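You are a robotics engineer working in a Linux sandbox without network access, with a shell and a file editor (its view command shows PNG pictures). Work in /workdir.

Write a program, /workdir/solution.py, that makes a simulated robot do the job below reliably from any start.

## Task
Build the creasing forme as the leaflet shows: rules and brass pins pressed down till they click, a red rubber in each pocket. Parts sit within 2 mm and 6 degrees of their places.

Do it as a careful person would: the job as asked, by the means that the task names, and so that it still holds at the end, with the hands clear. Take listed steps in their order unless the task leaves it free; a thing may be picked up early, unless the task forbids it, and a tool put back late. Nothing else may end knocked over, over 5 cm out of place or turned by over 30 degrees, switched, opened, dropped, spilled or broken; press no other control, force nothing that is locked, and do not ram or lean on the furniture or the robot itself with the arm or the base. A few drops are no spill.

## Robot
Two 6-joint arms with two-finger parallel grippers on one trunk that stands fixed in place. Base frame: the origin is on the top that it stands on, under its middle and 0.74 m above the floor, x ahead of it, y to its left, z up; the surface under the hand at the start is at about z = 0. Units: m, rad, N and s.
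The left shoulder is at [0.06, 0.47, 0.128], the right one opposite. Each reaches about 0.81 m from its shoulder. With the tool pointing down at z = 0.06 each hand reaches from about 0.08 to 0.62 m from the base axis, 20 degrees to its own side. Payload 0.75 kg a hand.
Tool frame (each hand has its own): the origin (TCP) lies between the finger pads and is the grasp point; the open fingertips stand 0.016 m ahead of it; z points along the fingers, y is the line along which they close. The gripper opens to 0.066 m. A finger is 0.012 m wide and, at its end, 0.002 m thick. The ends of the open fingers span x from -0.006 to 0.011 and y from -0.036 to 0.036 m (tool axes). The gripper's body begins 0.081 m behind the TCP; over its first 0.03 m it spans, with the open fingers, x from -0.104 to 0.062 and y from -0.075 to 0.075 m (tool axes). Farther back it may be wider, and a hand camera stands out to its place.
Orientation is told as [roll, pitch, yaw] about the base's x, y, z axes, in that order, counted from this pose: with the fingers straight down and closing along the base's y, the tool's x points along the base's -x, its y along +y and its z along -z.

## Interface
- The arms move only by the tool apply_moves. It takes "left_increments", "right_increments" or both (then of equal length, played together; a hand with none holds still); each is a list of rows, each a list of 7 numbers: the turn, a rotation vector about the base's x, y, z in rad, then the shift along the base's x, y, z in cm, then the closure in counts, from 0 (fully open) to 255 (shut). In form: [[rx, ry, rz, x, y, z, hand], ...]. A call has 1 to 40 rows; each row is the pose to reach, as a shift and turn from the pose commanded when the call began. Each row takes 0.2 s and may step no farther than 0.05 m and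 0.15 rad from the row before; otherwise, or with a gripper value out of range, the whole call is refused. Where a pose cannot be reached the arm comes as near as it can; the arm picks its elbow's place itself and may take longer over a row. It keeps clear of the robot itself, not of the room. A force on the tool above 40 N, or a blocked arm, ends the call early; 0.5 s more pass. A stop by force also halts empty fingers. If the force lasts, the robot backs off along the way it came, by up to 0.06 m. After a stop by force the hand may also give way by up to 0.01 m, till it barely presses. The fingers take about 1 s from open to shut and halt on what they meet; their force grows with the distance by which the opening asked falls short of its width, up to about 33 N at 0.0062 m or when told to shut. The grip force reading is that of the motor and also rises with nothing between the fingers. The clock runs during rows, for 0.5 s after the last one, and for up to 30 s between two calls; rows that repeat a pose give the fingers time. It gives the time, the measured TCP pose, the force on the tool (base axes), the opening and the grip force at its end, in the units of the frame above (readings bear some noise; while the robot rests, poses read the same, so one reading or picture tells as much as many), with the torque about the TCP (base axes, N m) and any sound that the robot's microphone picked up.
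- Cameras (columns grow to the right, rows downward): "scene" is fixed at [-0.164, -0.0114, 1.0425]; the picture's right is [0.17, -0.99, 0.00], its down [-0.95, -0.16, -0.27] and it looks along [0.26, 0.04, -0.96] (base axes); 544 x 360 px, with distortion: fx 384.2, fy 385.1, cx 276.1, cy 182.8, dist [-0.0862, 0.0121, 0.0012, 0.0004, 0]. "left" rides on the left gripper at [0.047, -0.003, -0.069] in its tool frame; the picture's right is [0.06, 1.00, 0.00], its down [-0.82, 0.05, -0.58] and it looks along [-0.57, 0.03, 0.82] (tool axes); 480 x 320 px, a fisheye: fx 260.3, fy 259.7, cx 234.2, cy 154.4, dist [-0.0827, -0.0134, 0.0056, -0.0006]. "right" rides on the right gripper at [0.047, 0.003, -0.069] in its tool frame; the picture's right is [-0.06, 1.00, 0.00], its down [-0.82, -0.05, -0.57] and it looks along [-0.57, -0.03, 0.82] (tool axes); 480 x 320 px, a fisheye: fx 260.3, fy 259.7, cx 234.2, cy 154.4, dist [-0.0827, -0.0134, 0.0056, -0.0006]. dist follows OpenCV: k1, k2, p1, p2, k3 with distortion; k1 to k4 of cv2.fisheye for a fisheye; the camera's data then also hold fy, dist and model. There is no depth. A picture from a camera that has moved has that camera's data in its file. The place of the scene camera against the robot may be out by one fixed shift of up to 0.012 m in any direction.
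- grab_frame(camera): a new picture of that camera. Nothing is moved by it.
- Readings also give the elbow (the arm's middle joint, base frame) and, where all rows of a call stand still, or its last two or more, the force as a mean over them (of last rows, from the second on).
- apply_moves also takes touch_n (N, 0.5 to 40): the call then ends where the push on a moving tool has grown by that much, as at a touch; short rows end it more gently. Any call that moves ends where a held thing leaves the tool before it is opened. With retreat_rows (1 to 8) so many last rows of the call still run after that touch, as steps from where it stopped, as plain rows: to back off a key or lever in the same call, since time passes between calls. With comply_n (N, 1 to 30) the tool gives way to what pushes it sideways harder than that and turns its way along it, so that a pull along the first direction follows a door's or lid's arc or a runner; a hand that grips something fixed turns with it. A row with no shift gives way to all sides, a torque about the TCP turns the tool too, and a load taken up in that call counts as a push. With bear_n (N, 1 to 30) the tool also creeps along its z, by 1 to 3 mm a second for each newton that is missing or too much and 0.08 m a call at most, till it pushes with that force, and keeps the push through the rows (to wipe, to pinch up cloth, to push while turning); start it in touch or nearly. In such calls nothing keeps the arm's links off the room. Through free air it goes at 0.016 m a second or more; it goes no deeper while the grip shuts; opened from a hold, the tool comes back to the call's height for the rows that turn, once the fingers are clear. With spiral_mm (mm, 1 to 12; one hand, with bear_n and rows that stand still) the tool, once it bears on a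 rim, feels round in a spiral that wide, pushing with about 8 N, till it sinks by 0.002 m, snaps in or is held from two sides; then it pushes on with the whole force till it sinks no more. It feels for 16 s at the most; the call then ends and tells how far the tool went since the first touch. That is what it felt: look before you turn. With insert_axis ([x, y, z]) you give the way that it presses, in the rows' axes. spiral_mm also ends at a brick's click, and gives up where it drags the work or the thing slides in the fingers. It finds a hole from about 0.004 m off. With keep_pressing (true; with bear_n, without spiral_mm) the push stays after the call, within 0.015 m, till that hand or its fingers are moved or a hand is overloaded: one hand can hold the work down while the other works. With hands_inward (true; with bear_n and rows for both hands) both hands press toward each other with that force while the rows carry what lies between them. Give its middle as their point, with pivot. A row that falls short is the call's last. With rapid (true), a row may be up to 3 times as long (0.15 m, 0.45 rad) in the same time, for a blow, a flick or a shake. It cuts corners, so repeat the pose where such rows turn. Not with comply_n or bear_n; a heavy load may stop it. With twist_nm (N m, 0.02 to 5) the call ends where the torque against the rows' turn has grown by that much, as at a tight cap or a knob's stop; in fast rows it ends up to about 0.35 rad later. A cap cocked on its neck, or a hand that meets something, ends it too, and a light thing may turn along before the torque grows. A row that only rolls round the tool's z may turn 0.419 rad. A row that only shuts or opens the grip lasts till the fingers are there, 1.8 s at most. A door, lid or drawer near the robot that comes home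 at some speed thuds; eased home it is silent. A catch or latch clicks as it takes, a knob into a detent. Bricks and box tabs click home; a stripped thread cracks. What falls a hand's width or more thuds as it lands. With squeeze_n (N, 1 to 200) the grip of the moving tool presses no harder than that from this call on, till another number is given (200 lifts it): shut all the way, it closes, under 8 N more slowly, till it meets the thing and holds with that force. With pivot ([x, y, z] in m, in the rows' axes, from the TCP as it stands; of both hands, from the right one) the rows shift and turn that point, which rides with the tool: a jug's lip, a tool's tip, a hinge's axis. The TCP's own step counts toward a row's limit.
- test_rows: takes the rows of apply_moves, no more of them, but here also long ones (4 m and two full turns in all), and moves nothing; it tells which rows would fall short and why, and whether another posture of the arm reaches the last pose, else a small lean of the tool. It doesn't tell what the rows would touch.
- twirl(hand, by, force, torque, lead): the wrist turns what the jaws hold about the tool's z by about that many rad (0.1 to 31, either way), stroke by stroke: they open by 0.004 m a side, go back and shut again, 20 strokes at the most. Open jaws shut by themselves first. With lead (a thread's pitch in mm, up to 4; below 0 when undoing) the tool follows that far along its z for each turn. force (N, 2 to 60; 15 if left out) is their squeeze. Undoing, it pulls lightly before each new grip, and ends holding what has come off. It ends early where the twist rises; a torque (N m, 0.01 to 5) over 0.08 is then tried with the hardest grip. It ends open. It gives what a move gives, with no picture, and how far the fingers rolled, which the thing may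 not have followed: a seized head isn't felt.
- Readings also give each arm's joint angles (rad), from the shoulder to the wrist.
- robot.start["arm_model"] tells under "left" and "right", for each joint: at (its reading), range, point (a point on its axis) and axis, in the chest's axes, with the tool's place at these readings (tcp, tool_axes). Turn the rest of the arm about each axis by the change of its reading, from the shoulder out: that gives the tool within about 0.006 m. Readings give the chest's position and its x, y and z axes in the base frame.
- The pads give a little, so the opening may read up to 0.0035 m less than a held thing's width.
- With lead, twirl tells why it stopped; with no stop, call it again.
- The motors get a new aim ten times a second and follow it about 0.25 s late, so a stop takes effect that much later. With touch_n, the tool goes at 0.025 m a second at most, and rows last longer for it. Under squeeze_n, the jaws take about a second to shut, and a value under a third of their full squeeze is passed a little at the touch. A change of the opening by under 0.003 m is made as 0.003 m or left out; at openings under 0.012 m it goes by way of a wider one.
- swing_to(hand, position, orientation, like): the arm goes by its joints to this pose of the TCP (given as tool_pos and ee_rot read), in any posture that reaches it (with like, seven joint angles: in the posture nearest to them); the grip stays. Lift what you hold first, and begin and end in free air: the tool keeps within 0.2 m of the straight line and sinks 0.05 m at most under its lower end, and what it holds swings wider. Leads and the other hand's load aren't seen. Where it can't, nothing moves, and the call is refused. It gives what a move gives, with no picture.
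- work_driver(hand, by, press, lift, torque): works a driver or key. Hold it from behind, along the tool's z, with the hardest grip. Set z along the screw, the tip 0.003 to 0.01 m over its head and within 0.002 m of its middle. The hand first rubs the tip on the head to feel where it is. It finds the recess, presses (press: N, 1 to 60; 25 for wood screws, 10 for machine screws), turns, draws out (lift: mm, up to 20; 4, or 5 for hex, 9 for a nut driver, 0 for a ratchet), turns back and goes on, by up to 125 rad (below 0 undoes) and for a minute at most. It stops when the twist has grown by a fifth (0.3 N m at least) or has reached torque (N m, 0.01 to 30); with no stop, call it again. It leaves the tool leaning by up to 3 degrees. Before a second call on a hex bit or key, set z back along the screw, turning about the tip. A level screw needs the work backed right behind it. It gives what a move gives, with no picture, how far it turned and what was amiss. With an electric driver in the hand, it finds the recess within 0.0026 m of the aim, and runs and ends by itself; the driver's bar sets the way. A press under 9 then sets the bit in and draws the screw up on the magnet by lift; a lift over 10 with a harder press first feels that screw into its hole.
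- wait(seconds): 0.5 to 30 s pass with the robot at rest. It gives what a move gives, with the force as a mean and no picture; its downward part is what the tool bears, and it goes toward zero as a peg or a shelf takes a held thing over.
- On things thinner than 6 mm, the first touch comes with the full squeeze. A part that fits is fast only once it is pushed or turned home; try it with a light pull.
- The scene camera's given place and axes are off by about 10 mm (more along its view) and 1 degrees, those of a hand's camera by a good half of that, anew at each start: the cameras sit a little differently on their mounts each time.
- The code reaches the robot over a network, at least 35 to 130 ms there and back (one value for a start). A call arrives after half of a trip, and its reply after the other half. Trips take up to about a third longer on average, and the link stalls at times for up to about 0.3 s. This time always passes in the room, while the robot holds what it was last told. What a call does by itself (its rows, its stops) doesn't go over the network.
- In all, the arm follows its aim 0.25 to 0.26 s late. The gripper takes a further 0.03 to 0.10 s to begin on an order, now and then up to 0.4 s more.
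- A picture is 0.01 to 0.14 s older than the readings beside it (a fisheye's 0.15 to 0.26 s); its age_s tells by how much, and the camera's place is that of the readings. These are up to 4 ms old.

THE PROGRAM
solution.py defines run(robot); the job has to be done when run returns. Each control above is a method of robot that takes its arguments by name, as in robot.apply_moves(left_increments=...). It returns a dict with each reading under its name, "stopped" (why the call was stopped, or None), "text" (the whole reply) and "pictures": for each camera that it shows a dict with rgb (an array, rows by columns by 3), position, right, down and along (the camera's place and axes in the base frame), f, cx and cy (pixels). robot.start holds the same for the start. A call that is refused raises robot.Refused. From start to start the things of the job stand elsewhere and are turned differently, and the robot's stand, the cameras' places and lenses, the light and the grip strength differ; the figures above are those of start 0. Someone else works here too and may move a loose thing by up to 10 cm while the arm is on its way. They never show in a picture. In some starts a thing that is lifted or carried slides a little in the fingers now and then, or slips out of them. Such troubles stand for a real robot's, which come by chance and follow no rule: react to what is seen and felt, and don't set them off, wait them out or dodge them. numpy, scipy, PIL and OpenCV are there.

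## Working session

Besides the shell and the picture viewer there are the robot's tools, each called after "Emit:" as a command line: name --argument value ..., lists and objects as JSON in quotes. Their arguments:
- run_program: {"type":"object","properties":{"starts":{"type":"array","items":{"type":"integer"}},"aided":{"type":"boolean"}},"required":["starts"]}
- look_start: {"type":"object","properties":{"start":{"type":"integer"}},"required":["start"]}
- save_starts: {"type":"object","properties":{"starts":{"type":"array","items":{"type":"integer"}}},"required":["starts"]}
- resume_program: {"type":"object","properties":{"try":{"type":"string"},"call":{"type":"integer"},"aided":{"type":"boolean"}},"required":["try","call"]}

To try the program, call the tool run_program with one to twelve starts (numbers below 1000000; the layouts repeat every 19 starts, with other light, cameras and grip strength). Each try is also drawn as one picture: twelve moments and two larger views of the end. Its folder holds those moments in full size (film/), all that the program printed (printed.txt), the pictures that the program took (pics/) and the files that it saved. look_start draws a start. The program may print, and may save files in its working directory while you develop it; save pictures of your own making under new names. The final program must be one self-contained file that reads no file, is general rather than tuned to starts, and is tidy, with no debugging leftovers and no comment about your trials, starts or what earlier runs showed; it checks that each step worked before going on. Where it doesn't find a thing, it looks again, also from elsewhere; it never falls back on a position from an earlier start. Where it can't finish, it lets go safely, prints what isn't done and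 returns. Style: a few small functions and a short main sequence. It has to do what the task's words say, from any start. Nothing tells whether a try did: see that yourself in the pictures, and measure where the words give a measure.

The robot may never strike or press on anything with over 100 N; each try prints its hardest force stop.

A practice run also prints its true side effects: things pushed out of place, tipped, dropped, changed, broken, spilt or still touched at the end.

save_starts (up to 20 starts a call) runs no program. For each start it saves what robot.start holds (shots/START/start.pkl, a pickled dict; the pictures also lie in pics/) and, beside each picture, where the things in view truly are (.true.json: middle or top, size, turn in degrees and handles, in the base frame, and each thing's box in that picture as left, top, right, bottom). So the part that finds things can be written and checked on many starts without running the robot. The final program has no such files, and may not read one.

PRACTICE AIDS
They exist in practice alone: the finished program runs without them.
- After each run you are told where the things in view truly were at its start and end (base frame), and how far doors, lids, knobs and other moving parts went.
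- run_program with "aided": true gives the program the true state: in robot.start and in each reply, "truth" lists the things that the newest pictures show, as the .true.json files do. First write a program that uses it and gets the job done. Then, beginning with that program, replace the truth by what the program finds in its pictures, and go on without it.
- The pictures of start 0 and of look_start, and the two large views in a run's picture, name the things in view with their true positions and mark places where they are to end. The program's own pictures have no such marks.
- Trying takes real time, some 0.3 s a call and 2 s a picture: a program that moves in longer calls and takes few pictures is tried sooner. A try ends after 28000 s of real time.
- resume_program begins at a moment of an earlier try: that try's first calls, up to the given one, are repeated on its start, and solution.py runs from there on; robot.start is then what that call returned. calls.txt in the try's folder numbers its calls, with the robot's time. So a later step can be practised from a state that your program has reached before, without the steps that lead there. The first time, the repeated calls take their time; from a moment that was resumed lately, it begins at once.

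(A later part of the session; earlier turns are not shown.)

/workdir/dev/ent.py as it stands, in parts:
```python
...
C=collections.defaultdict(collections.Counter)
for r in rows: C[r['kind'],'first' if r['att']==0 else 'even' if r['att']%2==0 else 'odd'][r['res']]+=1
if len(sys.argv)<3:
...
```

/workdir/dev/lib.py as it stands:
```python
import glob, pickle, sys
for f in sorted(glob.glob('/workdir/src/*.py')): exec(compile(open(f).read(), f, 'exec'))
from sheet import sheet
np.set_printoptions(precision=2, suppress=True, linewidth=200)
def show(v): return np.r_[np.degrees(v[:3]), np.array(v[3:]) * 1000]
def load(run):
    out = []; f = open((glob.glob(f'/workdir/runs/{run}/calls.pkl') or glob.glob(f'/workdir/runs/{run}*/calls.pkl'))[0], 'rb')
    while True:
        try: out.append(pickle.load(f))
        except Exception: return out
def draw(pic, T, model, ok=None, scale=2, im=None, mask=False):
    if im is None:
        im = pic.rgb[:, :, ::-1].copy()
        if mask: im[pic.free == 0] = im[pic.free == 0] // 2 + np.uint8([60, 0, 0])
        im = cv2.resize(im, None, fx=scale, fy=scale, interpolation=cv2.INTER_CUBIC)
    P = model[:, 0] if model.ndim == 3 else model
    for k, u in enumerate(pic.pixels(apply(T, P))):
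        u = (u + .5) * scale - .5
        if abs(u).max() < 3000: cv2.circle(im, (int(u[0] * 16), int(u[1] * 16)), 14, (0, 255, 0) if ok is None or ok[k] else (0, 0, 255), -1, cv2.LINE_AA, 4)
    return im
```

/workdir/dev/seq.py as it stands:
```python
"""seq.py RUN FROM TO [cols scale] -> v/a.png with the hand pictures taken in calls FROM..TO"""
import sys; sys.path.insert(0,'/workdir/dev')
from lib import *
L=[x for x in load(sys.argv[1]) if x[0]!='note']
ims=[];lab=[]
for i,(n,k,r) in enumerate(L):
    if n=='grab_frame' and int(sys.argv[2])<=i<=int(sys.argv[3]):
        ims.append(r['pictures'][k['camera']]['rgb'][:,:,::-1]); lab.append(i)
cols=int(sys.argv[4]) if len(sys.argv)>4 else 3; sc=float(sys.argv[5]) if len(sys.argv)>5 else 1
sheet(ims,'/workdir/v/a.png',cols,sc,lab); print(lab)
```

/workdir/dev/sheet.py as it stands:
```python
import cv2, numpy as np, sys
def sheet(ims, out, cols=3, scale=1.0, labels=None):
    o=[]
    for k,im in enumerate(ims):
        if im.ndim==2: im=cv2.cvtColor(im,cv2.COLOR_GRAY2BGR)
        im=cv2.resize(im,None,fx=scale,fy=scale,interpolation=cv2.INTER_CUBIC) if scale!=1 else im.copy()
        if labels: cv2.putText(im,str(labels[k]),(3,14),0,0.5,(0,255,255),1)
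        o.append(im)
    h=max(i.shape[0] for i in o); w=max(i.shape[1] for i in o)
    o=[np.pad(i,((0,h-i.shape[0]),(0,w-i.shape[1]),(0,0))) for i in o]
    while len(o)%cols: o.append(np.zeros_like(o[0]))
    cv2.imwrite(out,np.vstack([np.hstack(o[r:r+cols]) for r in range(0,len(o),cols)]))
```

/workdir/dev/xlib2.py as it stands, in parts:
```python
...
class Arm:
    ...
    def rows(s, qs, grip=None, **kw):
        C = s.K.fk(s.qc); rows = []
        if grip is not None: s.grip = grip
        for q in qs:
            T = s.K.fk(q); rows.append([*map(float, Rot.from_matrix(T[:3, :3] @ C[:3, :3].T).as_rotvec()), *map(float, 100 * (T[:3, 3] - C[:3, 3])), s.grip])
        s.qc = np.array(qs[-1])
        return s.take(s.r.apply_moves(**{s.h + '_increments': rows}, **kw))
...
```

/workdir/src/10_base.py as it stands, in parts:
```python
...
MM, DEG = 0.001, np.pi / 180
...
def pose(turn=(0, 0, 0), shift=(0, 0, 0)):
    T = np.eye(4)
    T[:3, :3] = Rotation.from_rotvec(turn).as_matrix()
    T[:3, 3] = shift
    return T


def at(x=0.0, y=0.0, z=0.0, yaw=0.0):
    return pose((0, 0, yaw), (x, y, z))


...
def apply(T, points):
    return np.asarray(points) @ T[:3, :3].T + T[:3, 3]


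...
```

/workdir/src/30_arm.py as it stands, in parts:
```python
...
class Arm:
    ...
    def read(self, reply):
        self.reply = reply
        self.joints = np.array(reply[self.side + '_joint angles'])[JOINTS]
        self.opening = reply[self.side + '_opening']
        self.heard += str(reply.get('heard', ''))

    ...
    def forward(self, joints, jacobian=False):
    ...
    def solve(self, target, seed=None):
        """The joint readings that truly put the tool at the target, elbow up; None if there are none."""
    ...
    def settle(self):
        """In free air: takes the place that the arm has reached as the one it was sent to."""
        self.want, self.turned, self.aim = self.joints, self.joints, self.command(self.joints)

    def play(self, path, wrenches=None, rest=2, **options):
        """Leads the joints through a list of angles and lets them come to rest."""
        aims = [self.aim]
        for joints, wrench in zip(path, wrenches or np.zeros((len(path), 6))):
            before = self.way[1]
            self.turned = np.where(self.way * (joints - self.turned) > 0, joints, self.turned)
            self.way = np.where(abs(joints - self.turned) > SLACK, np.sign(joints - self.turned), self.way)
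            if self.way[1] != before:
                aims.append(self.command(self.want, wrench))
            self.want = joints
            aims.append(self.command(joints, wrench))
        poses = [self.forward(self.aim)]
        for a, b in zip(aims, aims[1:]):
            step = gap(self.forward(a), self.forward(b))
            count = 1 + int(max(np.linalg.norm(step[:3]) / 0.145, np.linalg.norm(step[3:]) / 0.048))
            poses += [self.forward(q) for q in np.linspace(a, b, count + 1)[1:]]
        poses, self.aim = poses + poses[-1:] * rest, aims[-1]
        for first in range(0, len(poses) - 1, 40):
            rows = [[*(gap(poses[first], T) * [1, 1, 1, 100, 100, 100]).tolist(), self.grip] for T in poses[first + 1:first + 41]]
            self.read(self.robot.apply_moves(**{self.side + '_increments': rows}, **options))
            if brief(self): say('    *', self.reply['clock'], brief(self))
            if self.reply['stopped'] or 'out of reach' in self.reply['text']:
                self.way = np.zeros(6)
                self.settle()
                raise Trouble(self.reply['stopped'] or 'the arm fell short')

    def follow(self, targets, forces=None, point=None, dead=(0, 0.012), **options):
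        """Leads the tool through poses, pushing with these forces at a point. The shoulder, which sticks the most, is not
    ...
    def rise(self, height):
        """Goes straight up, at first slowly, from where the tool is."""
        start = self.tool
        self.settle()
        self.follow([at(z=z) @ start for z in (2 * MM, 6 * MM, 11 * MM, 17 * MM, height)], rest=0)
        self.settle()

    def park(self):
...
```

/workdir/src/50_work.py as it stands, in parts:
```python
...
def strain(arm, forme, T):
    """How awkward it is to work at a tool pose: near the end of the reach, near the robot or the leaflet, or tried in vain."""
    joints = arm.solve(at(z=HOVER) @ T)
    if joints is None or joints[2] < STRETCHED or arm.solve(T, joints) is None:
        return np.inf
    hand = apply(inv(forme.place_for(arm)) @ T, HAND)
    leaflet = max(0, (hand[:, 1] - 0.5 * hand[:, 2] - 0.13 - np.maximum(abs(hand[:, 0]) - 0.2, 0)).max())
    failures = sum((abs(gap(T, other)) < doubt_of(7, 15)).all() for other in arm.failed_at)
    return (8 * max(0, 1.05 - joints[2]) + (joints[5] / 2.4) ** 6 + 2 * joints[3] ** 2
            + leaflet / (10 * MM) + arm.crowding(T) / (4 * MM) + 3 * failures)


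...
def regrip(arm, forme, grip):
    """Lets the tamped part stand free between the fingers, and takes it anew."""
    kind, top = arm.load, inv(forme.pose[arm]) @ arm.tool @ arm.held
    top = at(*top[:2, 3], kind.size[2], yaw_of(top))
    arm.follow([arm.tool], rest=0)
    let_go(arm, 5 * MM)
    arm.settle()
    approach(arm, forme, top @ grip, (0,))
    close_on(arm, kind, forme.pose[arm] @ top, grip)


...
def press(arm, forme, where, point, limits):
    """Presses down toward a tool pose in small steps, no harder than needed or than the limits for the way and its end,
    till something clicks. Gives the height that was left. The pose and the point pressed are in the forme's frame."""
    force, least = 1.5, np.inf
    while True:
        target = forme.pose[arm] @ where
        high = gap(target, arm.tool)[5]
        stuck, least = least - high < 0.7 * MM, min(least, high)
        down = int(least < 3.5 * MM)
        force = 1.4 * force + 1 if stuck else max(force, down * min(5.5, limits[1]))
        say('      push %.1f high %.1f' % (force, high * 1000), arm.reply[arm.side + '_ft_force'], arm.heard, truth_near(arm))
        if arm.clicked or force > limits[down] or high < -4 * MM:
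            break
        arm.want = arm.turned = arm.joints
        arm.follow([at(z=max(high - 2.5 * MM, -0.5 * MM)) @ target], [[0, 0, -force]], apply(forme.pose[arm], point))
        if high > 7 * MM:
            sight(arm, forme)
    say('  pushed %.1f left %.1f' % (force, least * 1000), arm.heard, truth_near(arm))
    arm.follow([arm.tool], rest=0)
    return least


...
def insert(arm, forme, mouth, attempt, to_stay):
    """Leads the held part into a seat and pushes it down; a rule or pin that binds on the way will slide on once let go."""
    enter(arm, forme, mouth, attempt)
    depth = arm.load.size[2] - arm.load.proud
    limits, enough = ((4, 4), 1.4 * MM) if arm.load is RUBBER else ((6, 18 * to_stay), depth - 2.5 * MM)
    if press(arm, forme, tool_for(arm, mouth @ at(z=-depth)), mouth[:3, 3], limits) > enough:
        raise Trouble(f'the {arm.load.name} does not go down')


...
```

View /workdir/v/a.png

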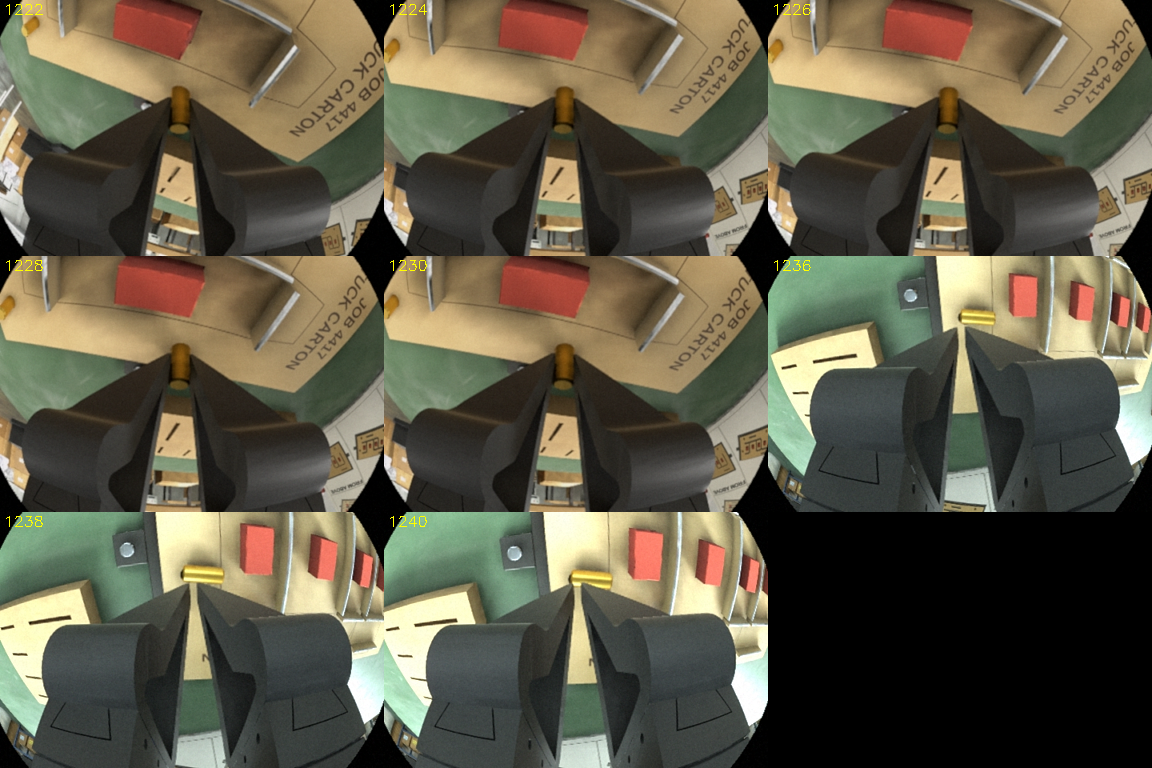

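```bash
cd /workdir; cat > dev/zoom.py <<'E'
"""zoom.py RUN FROM TO [cols] : enlarged crops round the fingertips"""
import sys; sys.path.insert(0,'/workdir/dev')
from lib import *
import cv2
L=[x for x in load(sys.argv[1]) if x[0]!='note']
ims=[];lab=[]
for i,(n,k,r) in enumerate(L):
    if n=='grab_frame' and int(sys.argv[2])<=i<=int(sys.argv[3]):
        im=r['pictures'][k['camera']]['rgb'][85:195,190:270,::-1]
        im=(255*(im/255.)**0.6).astype('uint8')
        ims.append(cv2.resize(im,None,fx=2.6,fy=2.6,interpolation=cv2.INTER_CUBIC)); lab.append(i)
sheet(ims,'/workdir/v/a.png',int(sys.argv[4]) if len(sys.argv)>4 else 6,1,lab); print(lab)
E
python3 dev/zoom.py 031_start16 1203 1231
```

```text
[1204, 1206, 1209, 1212, 1214, 1216, 1218, 1220, 1222, 1224, 1226, 1228, 1230]
```

View /workdir/v/a.png

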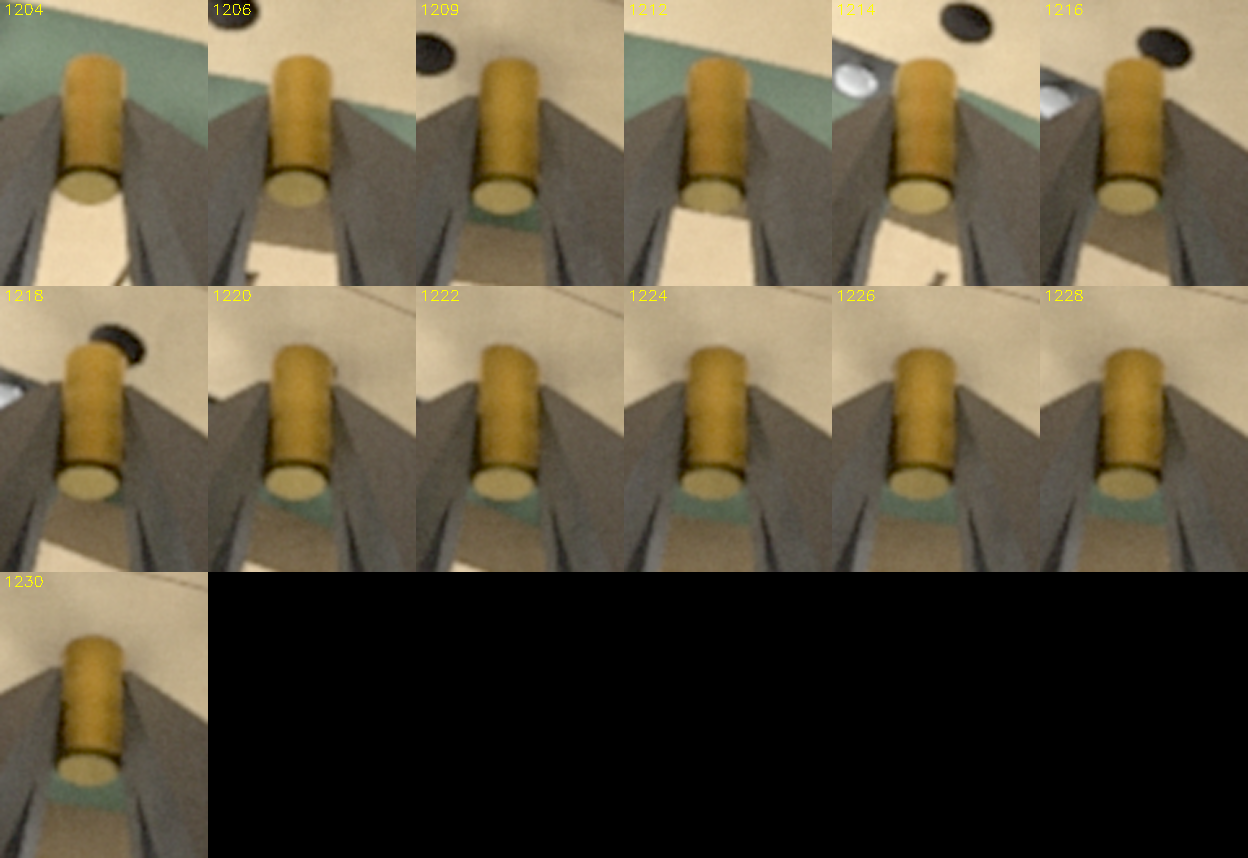

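```bash
cd /workdir; cat > dev/calls.py <<'E'
"""calls.py RUN FROM TO : tool readings after the moves"""
import sys; sys.path.insert(0,'/workdir/dev')
from lib import *
L=[x for x in load(sys.argv[1]) if x[0]!='note']
np.set_printoptions(precision=1,suppress=True,linewidth=200)
for i,(n,k,r) in enumerate(L):
    if n=='apply_moves' and int(sys.argv[2])<=i<=int(sys.argv[3]):
        s='left' if 'left_increments' in k else 'right'; rows=np.array(k[s+'_increments'])
        print(i,s[0],len(rows),'cmd',np.degrees(rows[-1,:3]),rows[-1,3:6]*10,int(rows[-1,6]),'->',np.array(r[s+'_tool_pos'])*1000,np.degrees(r[s+'_ee_rot']),np.array(r[s+'_ft_force']),r[s+'_opening'],r.get('heard',''))
E
python3 dev/calls.py 031_start16 1217 1233; echo; n=$(grep -B40 -m1 'stopped in row 3 (right' runs/031_start2/out.txt | grep checkpoint | tail -1 | cut -d' ' -f2); python3 dev/calls.py 031_start2 $((n-14)) $((n+1)); python3 dev/seq.py 031_start2 $((n-5)) $((n+5)) 3 0.8
```

```text
1217 l 3 cmd [ 0.1 -0.1 -0.2] [ 0.6  2.  -8. ] 255 -> [ 196.5 -104.4   44.5] [-15.2 -18.8 -72.7] [-0.1 -0.8  4.4] 0.0086 
1219 l 5 cmd [-0.5 -0.2 -0.1] [ 0.8  0.6 -6.3] 255 -> [ 197.9 -105.    38.3] [-15.  -19.  -72.9] [-0.9 -0.9  4.1] 0.0086 
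1221 l 5 cmd [-0.  -0.6  0.2] [ 7.4  2.5 -3.3] 255 -> [ 198.6 -105.4   37.3] [-15.2 -19.6 -72.9] [  1.4 -11.1  10.2] 0.0086 
1223 l 7 cmd [  1.5 -14.7   0.7] [-11.9  -6.4  26.3] 255 -> [ 192.2 -107.    37.7] [  0.5 -19.8 -77.7] [  3.5 -23.7  -2.5] 0.0086 
1225 l 3 cmd [0.1 0.2 0.1] [-2.2 -0.4 -3.2] 255 -> [ 192.2 -107.    37.4] [  0.6 -20.  -77.7] [  4.7 -21.8  -2.2] 0.0086 
1227 l 3 cmd [0.4 0.1 0. ] [-1.1  1.4 -3.2] 255 -> [ 192.1 -106.9   37.3] [  0.8 -20.  -77.8] [  5.4 -22.6  -1.9] 0.0086 
1229 l 3 cmd [0.7 0.2 0.2] [ 0.   2.5 -5.6] 255 -> [ 192.  -106.7   37.2] [  0.8 -20.  -77.3] [  3.2 -12.2  -1.9] 0.0086 
1231 l 1 cmd [-2.3 -0.2  0.2] [ 0.9 -8.3 17.6] 255 -> [ 192.2 -108.2   40.7] [  0.8 -20.1 -77.2] [ 0.4 -1.2 -4.8] 0.0086 
1232 l 2 cmd [0. 0. 0.] [0. 0. 0.] 189 -> [ 192.6 -109.8   44. ] [  0.8 -20.5 -77.2] [  2.7 -11.7  -2.2] 0.0168 
1233 l 5 cmd [ 0.  -0.2 -0.3] [-0.4  2.5 45. ] 189 -> [ 191.8 -110.2   81.9] [  0.8 -20.  -77.2] [-0.1 -0.6 -6.6] 0.0168 

989 l 5 cmd [-0.4 -0.5  0.2] [ 9.7  1.2 -2.7] 255 -> [ 99.5 -74.7  36.2] [ -13.3  -26.9 -124.9] [-1.  -3.4  8.6] 0.0086 
991 l 7 cmd [  0.1 -15.5   0.5] [-7.5 -6.8 27.3] 255 -> [ 95.7 -76.2  37. ] [  -1.9  -15.4 -128.8] [-2.1  5.7 -7. ] 0.0086 
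993 l 3 cmd [-0.4  0.2 -0.4] [-3.9  1.6 -5.3] 255 -> [ 95.6 -76.   37.2] [  -1.4  -15.8 -128.8] [  3.  -16.9   1.5] 0.0086 
995 l 3 cmd [ 0.5 -0.3  0.1] [ 3.4  1.9 -3. ] 255 -> [ 95.5 -75.8  36.8] [  -1.2  -15.8 -129.1] [  1.9 -19.9   0.4] 0.0086 
997 l 3 cmd [ 0.6 -0.6 -0.2] [ 0.9  2.5 -4.7] 255 -> [ 95.6 -75.1  35.9] [  -0.8  -15.9 -129.1] [  1.5 -23.6   1.4] 0.0086 
999 l 3 cmd [-0.6  0.1 -0.1] [ 0.1  0.2 -1.1] 255 -> [ 95.5 -75.   35.8] [  -0.5  -16.  -129.7] [  1.2 -22.3   2.1] 0.0086 
1001 l 1 cmd [-1.5  0.3  0.1] [-4.4 -6.4 15.8] 255 -> [ 95.8 -76.9  40. ] [  -0.4  -16.  -129.7] [  1.7 -12.8  -2.2] 0.0086 
1002 l 2 cmd [0. 0. 0.] [0. 0. 0.] 189 -> [ 95.6 -77.4  40.4] [  -0.1  -16.1 -129.7] [ 1.  -4.3 -5.8] 0.0168 
1003 l 5 cmd [ 0.  -0.2  0.3] [ 0.5  2.3 45. ] 189 -> [ 95.3 -75.1  81. ] [  -0.2  -16.  -129.5] [-1.6  3.9 -6.3] 0.0168 
1004 l 22 cmd [ 24.3  12.1 128.2] [207.4 556.6 126.3] 189 -> [302.3 475.3 238. ] [ 1.4  3.9 -0.1] [-9.6  0.3 -8.6] 0.0168 
[998, 1000, 1006, 1008]
```

View /workdir/v/a.png

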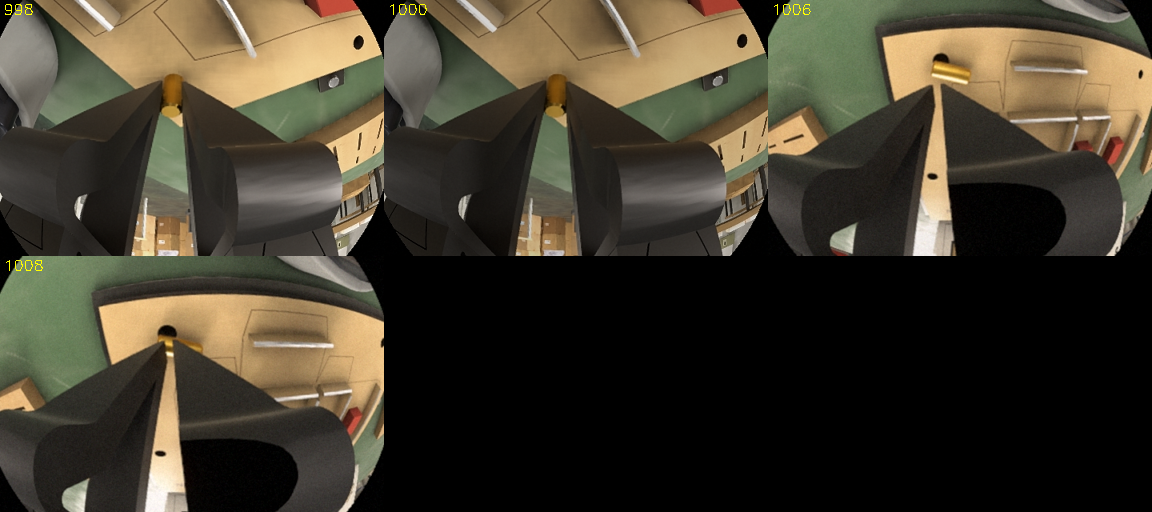

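```bash
cd /workdir; python3 - <<'E'
import re
def sub(f,a,b,n=1):
    s=open(f).read(); assert s.count(a)>=1,(f,a); assert n==0 or s.count(a)==n,(f,a,s.count(a)); open(f,'w').write(s.replace(a,b))
A='src/30_arm.py';W='src/50_work.py'
sub(A,'''    def play(self, path''','''    def relax(self):
        """In touch: stops pushing, and stays where it is."""
        self.want, self.turned, self.way = self.joints, self.joints, np.zeros(6)
        self.play([self.joints], rest=0)

    def play(self, path''')
sub(A,'''        start = self.tool
        self.settle()
        self.follow([at(z=z) @ start for z in (2 * MM, 6 * MM, 11 * MM, 17 * MM, height)], rest=0)
        self.settle()
''','''        start, J = self.forward(self.joints + self.offsets, True)
        self.settle()
        path = [self.joints]
        for z in (2 * MM, 6 * MM, 11 * MM, 17 * MM, height):
            joints = self.solve(at(z=z) @ start, path[-1])
            if joints is None or abs(joints - path[-1]).max() > 0.4:
                joints = path[-1] + np.eye(6)[1] * (start[2, 3] + z - self.forward(path[-1] + self.offsets)[2, 3]) / J[5, 1]
            path.append(joints)
        self.play(path[1:], rest=0)
        self.settle()
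''')
sub(A,'"""Goes straight up, at first slowly, from where the tool is."""','"""Goes straight up, at first slowly, from where the tool is; by the shoulder alone where there is no straight way."""')
sub(W,"    arm.follow([arm.tool], rest=0)\n","    arm.relax()\n",2)
sub(W,"[[0, 0, -force]], apply(forme.pose[arm], point))","[[0, 0, -force]], apply(forme.pose[arm], point), (0, 0))")
sub(W,"depth - 2.5 * MM)","depth - 4 * MM)")
sub(W,"    return (8 * max(0, 1.05 - joints[2]) + ","    return (8 * max(0, 1.05 - joints[2], 0.75 - joints[4]) + ")
E
python3 dev/ent.py 031 'a[135] .* s(2|3|6|12|13|16|18) ' | cut -c1-150; sed -i 's/^for r in rows: C/for r in rows:\n  if not (sys.argv[1]=="031" and r["st"]=="14"): C/' dev/ent.py; python3 dev/ent.py 031
```

```text
12 sho l 0 -20.,-47.  nosink 1 2 [-1 1] q2 0.95  | -2.3,-2.0,-0.3 t14|-2.0,0.6,-1.6 t14|-1.9,0.3,-0.1 t8|-4.8,0.6,0.8 t9
12 sho l 0 -20.,-47.  OK 3 2 [-1 -1] q2 1.10  | -3.1,-1.1,-0.5 t14|-3.4,0.5,-1.1 t14|-3.8,-0.1,-4.1 t9|-0.6,-0.2,-4.5 t9|0.1,-0.2,-4.0 t0
12 sho l 0 -20.,47.  slid 1 2 [-1 1] q2 1.17  | -3.3,-1.7,-0.3 t15|-2.7,1.0,-0.2 t15|-1.8,7.5,-0.1 t15
12 sho l 10 80.,-47.  OK 1 4 [-1 1] q2 1.34  | -2.6,-1.6,-0.5 t14|-4.4,-1.4,-2.2 t12|-2.1,-0.2,-4.3 t3|-1.7,-0.2,-4.0 t6|-0.7,-0.0,-3.6 t3
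12 rub l 10 -20.,0.  OK 1 2 [-1 -1] q2 1.40  | -2.1,-1.3,-1.4 t16|-2.2,-0.8,-2.5 t16|-0.1,-0.2,-2.5 t0
12 bra r 0 -85.,-88.  OK 1 2 [ 0. -1.] q2 1.90  | 0.0,-1.9,-1.1 t?|0.0,-1.7,-1.2 t?|0.0,-0.7,-1.9 t?|0.0,-0.1,-3.0 t?
16 lon l 0 60.,0.  OK 1 2 [1 1] q2 1.34  | -3.3,-0.5,-2.2 t13|-3.4,0.3,-2.6 t13|-2.0,0.0,-3.6 t6|-0.1,-0.3,-3.4 t6|0.4,-0.2,-3.1 t1
16 lon l 0 -40.,0.  nosink 1 4 [-1 -1] q2 1.44  | -2.4,-0.7,1.0 t13|-2.4,-0.9,-0.8 t13|-2.6,0.4,-1.7 t13|-2.2,1.0,-0.8 t5|-1.2,2.3,-0.5 t5
16 med r 20 -70.,85.  slid 1 3 [-1 -1] q2 1.27  | -2.4,-1.2,-0.5 t13|-1.1,7.0,-0.1 t13
16 sho r 0 -20.,47.  slid 1 3 [-1 -1] q2 1.29  | -4.2,-1.4,-0.4 t15|-3.5,0.9,-0.3 t15|-2.5,5.6,-0.0 t15
16 rub r 0 -70.,0.  OK 1 2 [ 1 -1] q2 1.22  | -1.8,-2.7,0.7 t17|-0.1,-2.7,-0.1 t17|0.2,-0.1,-2.7 t17|0.4,0.3,-5.4 t0
16 rub r 20 -20.,0.  OK 1 4 [ 1 -1] q2 1.01  | -2.7,-2.2,-2.5 t16|-2.3,-1.4,-4.0 t16|0.3,0.6,-3.7 t0
16 bra l 20 119.,18.  OK 1 2 [ 0. -1.] q2 1.20  | 0.0,-2.0,-1.2 t16|0.0,-2.0,-1.0 t17|0.0,-2.0,-1.0 t18|0.0,0.3,-3.0 t8
18 lon l 0 60.,0.  OK 1 2 [1 1] q2 1.36  | -4.1,-2.0,-1.8 t12|-3.7,0.7,-2.1 t12|-2.5,1.4,-1.6 t4|-3.1,0.2,-3.6 t3|-0.8,0.0,-3.9 t3|-0.4,0.1,-6.0 t2
18 med r 10 -70.,47.  slid 1 3 [-1 -1] q2 1.14  | -3.1,-1.0,-0.4 t13|-2.4,1.4,-0.4 t13|-0.2,6.8,-0.3 t12
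18 med r 10 30.,-47.  nosink 1 4 [-1 -1] q2 1.44  | -3.6,-2.1,-0.2 t13|-2.7,0.7,-1.1 t13|-2.5,0.2,-4.0 t4|0.1,-0.2,-1.7 t8|0.2,-0.1,-1.5 t8
18 sho r 0 -20.,47.  nosink 1 3 [-1 -1] q2 1.26  | -2.8,-2.5,-0.2 t14|-3.6,-2.2,-0.8 t13|-3.2,1.3,-1.0 t5|-4.2,0.6,-1.8 t7
2 sho r 0 -20.,47.  slid 1 3 [-1 -1] q2 1.24  | -2.8,0.6,0.1 t14|-2.2,-0.1,-3.7 t14|-2.9,0.6,-1.1 t8|-1.9,0.3,-2.0 t10|3.3,1.7,-0.3 t10|4.2,2.0,-0.3 t
2 bra l 20 100.,-88.  other 1 2 [ 0. -0.77] q2 1.27  | 0.0,-2.4,-0.8 t?
2 bra l 20 119.,18.  nopush 1 2 [ 0. -1.] q2 1.12  | 0.0,-1.4,-1.0 t?|0.0,-1.5,-1.1 t?|0.0,-1.5,-1.0 t?|0.0,0.1,-2.1 t?
2 bra l 20 119.,18.  OK 3 2 [0. 1.] q2 1.13  | 0.0,-2.6,-0.8 t?|0.0,-2.2,-1.1 t?|0.0,-2.0,-1.2 t?|0.0,0.3,-3.8 t?
3 lon r 0 0.,0.  slid 1 3 [-1 1] q2 0.81  | -3.8,-2.8,-1.5 t13|-2.2,-0.3,-4.8 t12|-1.8,-0.5,-4.0 t12|-3.1,-0.9,-0.5 t0|-3.2,-1.8,-3.1 t1|14.6,-0.3,-1.
3 med l 0 -70.,47.  slid 1 4 [1 1] q2 1.03  | -4.2,-1.1,-2.0 t14|-4.9,5.7,-2.9 t12
3 med l 0 -70.,47.  slid 5 4 [ 1 -1] q2 1.07  | -2.5,-1.4,-0.9 t14|-1.9,3.1,-1.3 t0|-1.3,-0.2,-1.8 t5|-1.4,1.8,-3.2 t4|4.6,1.5,-1.8 t3
3 med l 0 -70.,47.  nosink 1 4 [-1 1] q2 1.85  | -2.9,-1.7,3.0 t12|-4.0,-1.7,0.2 t9|-4.8,0.9,-2.4 t7|-4.4,1.5,-1.2 t2|-4.4,1.5,-0.9 t2
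3 med l 0 -70.,47.  slid 3 4 [ 1 -1] q2 1.57  | -4.0,-1.3,-1.2 t12|-3.8,1.0,-2.0 t12|-5.7,3.0,-1.8 t4|-3.3,3.2,-1.8 t4|-0.3,3.4,-1.8 t3|3.9,3.7,1.2 t3
3 bra r 28 100.,-88.  OK 1 2 [ 0. -1.] q2 1.02  | 0.0,-1.1,-2.0 t15|0.0,-0.6,-3.0 t15|0.0,0.1,-3.2 t5
3 bra r 28 119.,18.  OK 1 2 [ 0. -1.] q2 1.07  | 0.0,-3.3,-2.0 t?|0.0,-0.7,-2.6 t?|0.0,-0.3,-2.2 t?
6 med r 20 -70.,85.  slid 1 3 [-1 -1] q2 1.26  | -2.9,-1.2,0.6 t13|-2.7,-1.2,0.7 t13|-2.3,6.9,-0.3 t13
6 sho r 0 -20.,-47.  nosink 1 4 [-1 -1] q2 1.43  | -2.5,-1.1,-0.5 t14|-2.5,0.3,-1.1 t14|-1.9,-0.3,-2.9 t7|3.0,0.7,-0.4 t9|2.3,0.8,-0.4 t9
6 bra l 20 119.,18.  nopush 1 2 [ 0. -1.] q2 1.14  | 0.0,-2.3,-1.4 t?|0.0,-0.4,-2.7 t?|0.0,0.4,-1.4 t?
('brass pin', 'even') {'OK': 2, 'nosink': 1}
('brass pin', 'first') {'OK': 14, 'nosink': 3, 'slid': 2, 'nopush': 2}
('brass pin', 'odd') {'OK': 5, 'other': 1, 'nopush': 2}
('long rule', 'even') {'OK': 2}
('long rule', 'first') {'OK': 25, 'nosink': 2, 'slid': 2}
('long rule', 'odd') {'OK': 2, 'nosink': 1, 'slid': 1}
('medium rule', 'even') {'OK': 5, 'slid': 2, 'nosink': 1}
('medium rule', 'first') {'OK': 25, 'nosink': 3, 'slid': 3, 'other': 1}
('medium rule', 'odd') {'slid': 6, 'nosink': 2}
('rubber', 'first') {'OK': 25, 'nopush': 1, 'slid': 1}
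('rubber', 'odd') {'OK': 3}
('short rule', 'even') {'slid': 1, 'OK': 5}
('short rule', 'first') {'nosink': 6, 'slid': 1, 'OK': 21}
('short rule', 'odd') {'nosink': 3, 'OK': 2, 'slid': 3}
```

```bash
cd /workdir; cat > dev/sub.py <<'E'
def sub(f,a,b,n=1):
    f={'B':'src/10_base.py','T':'src/20_things.py','A':'src/30_arm.py','F':'src/40_find.py','W':'src/50_work.py','M':'src/60_main.py'}.get(f,f)
    s=open(f).read(); assert s.count(a)>=1,(f,a); assert n==0 or s.count(a)==n,(f,a,s.count(a)); open(f,'w').write(s.replace(a,b))
E
PYTHONPATH=dev python3 - <<'E'
from sub import sub
sub('W',"ways[attempt % 2 * (attempt // 2 + 1) % len(ways)]","ways[(0, 0, 1, 0, 2, 0)[attempt] % len(ways)]")
sub('W',"at every other attempt, by another corner","at some later attempts, by another corner")
sub('W',"direct[goal].cost > 5","direct[goal].cost > 3")
sub('W',"sum(move.cost + 1 for move in route)","sum(move.cost + 2 for move in route)")
E
dev/mk.sh
```

```text
(no output)
```

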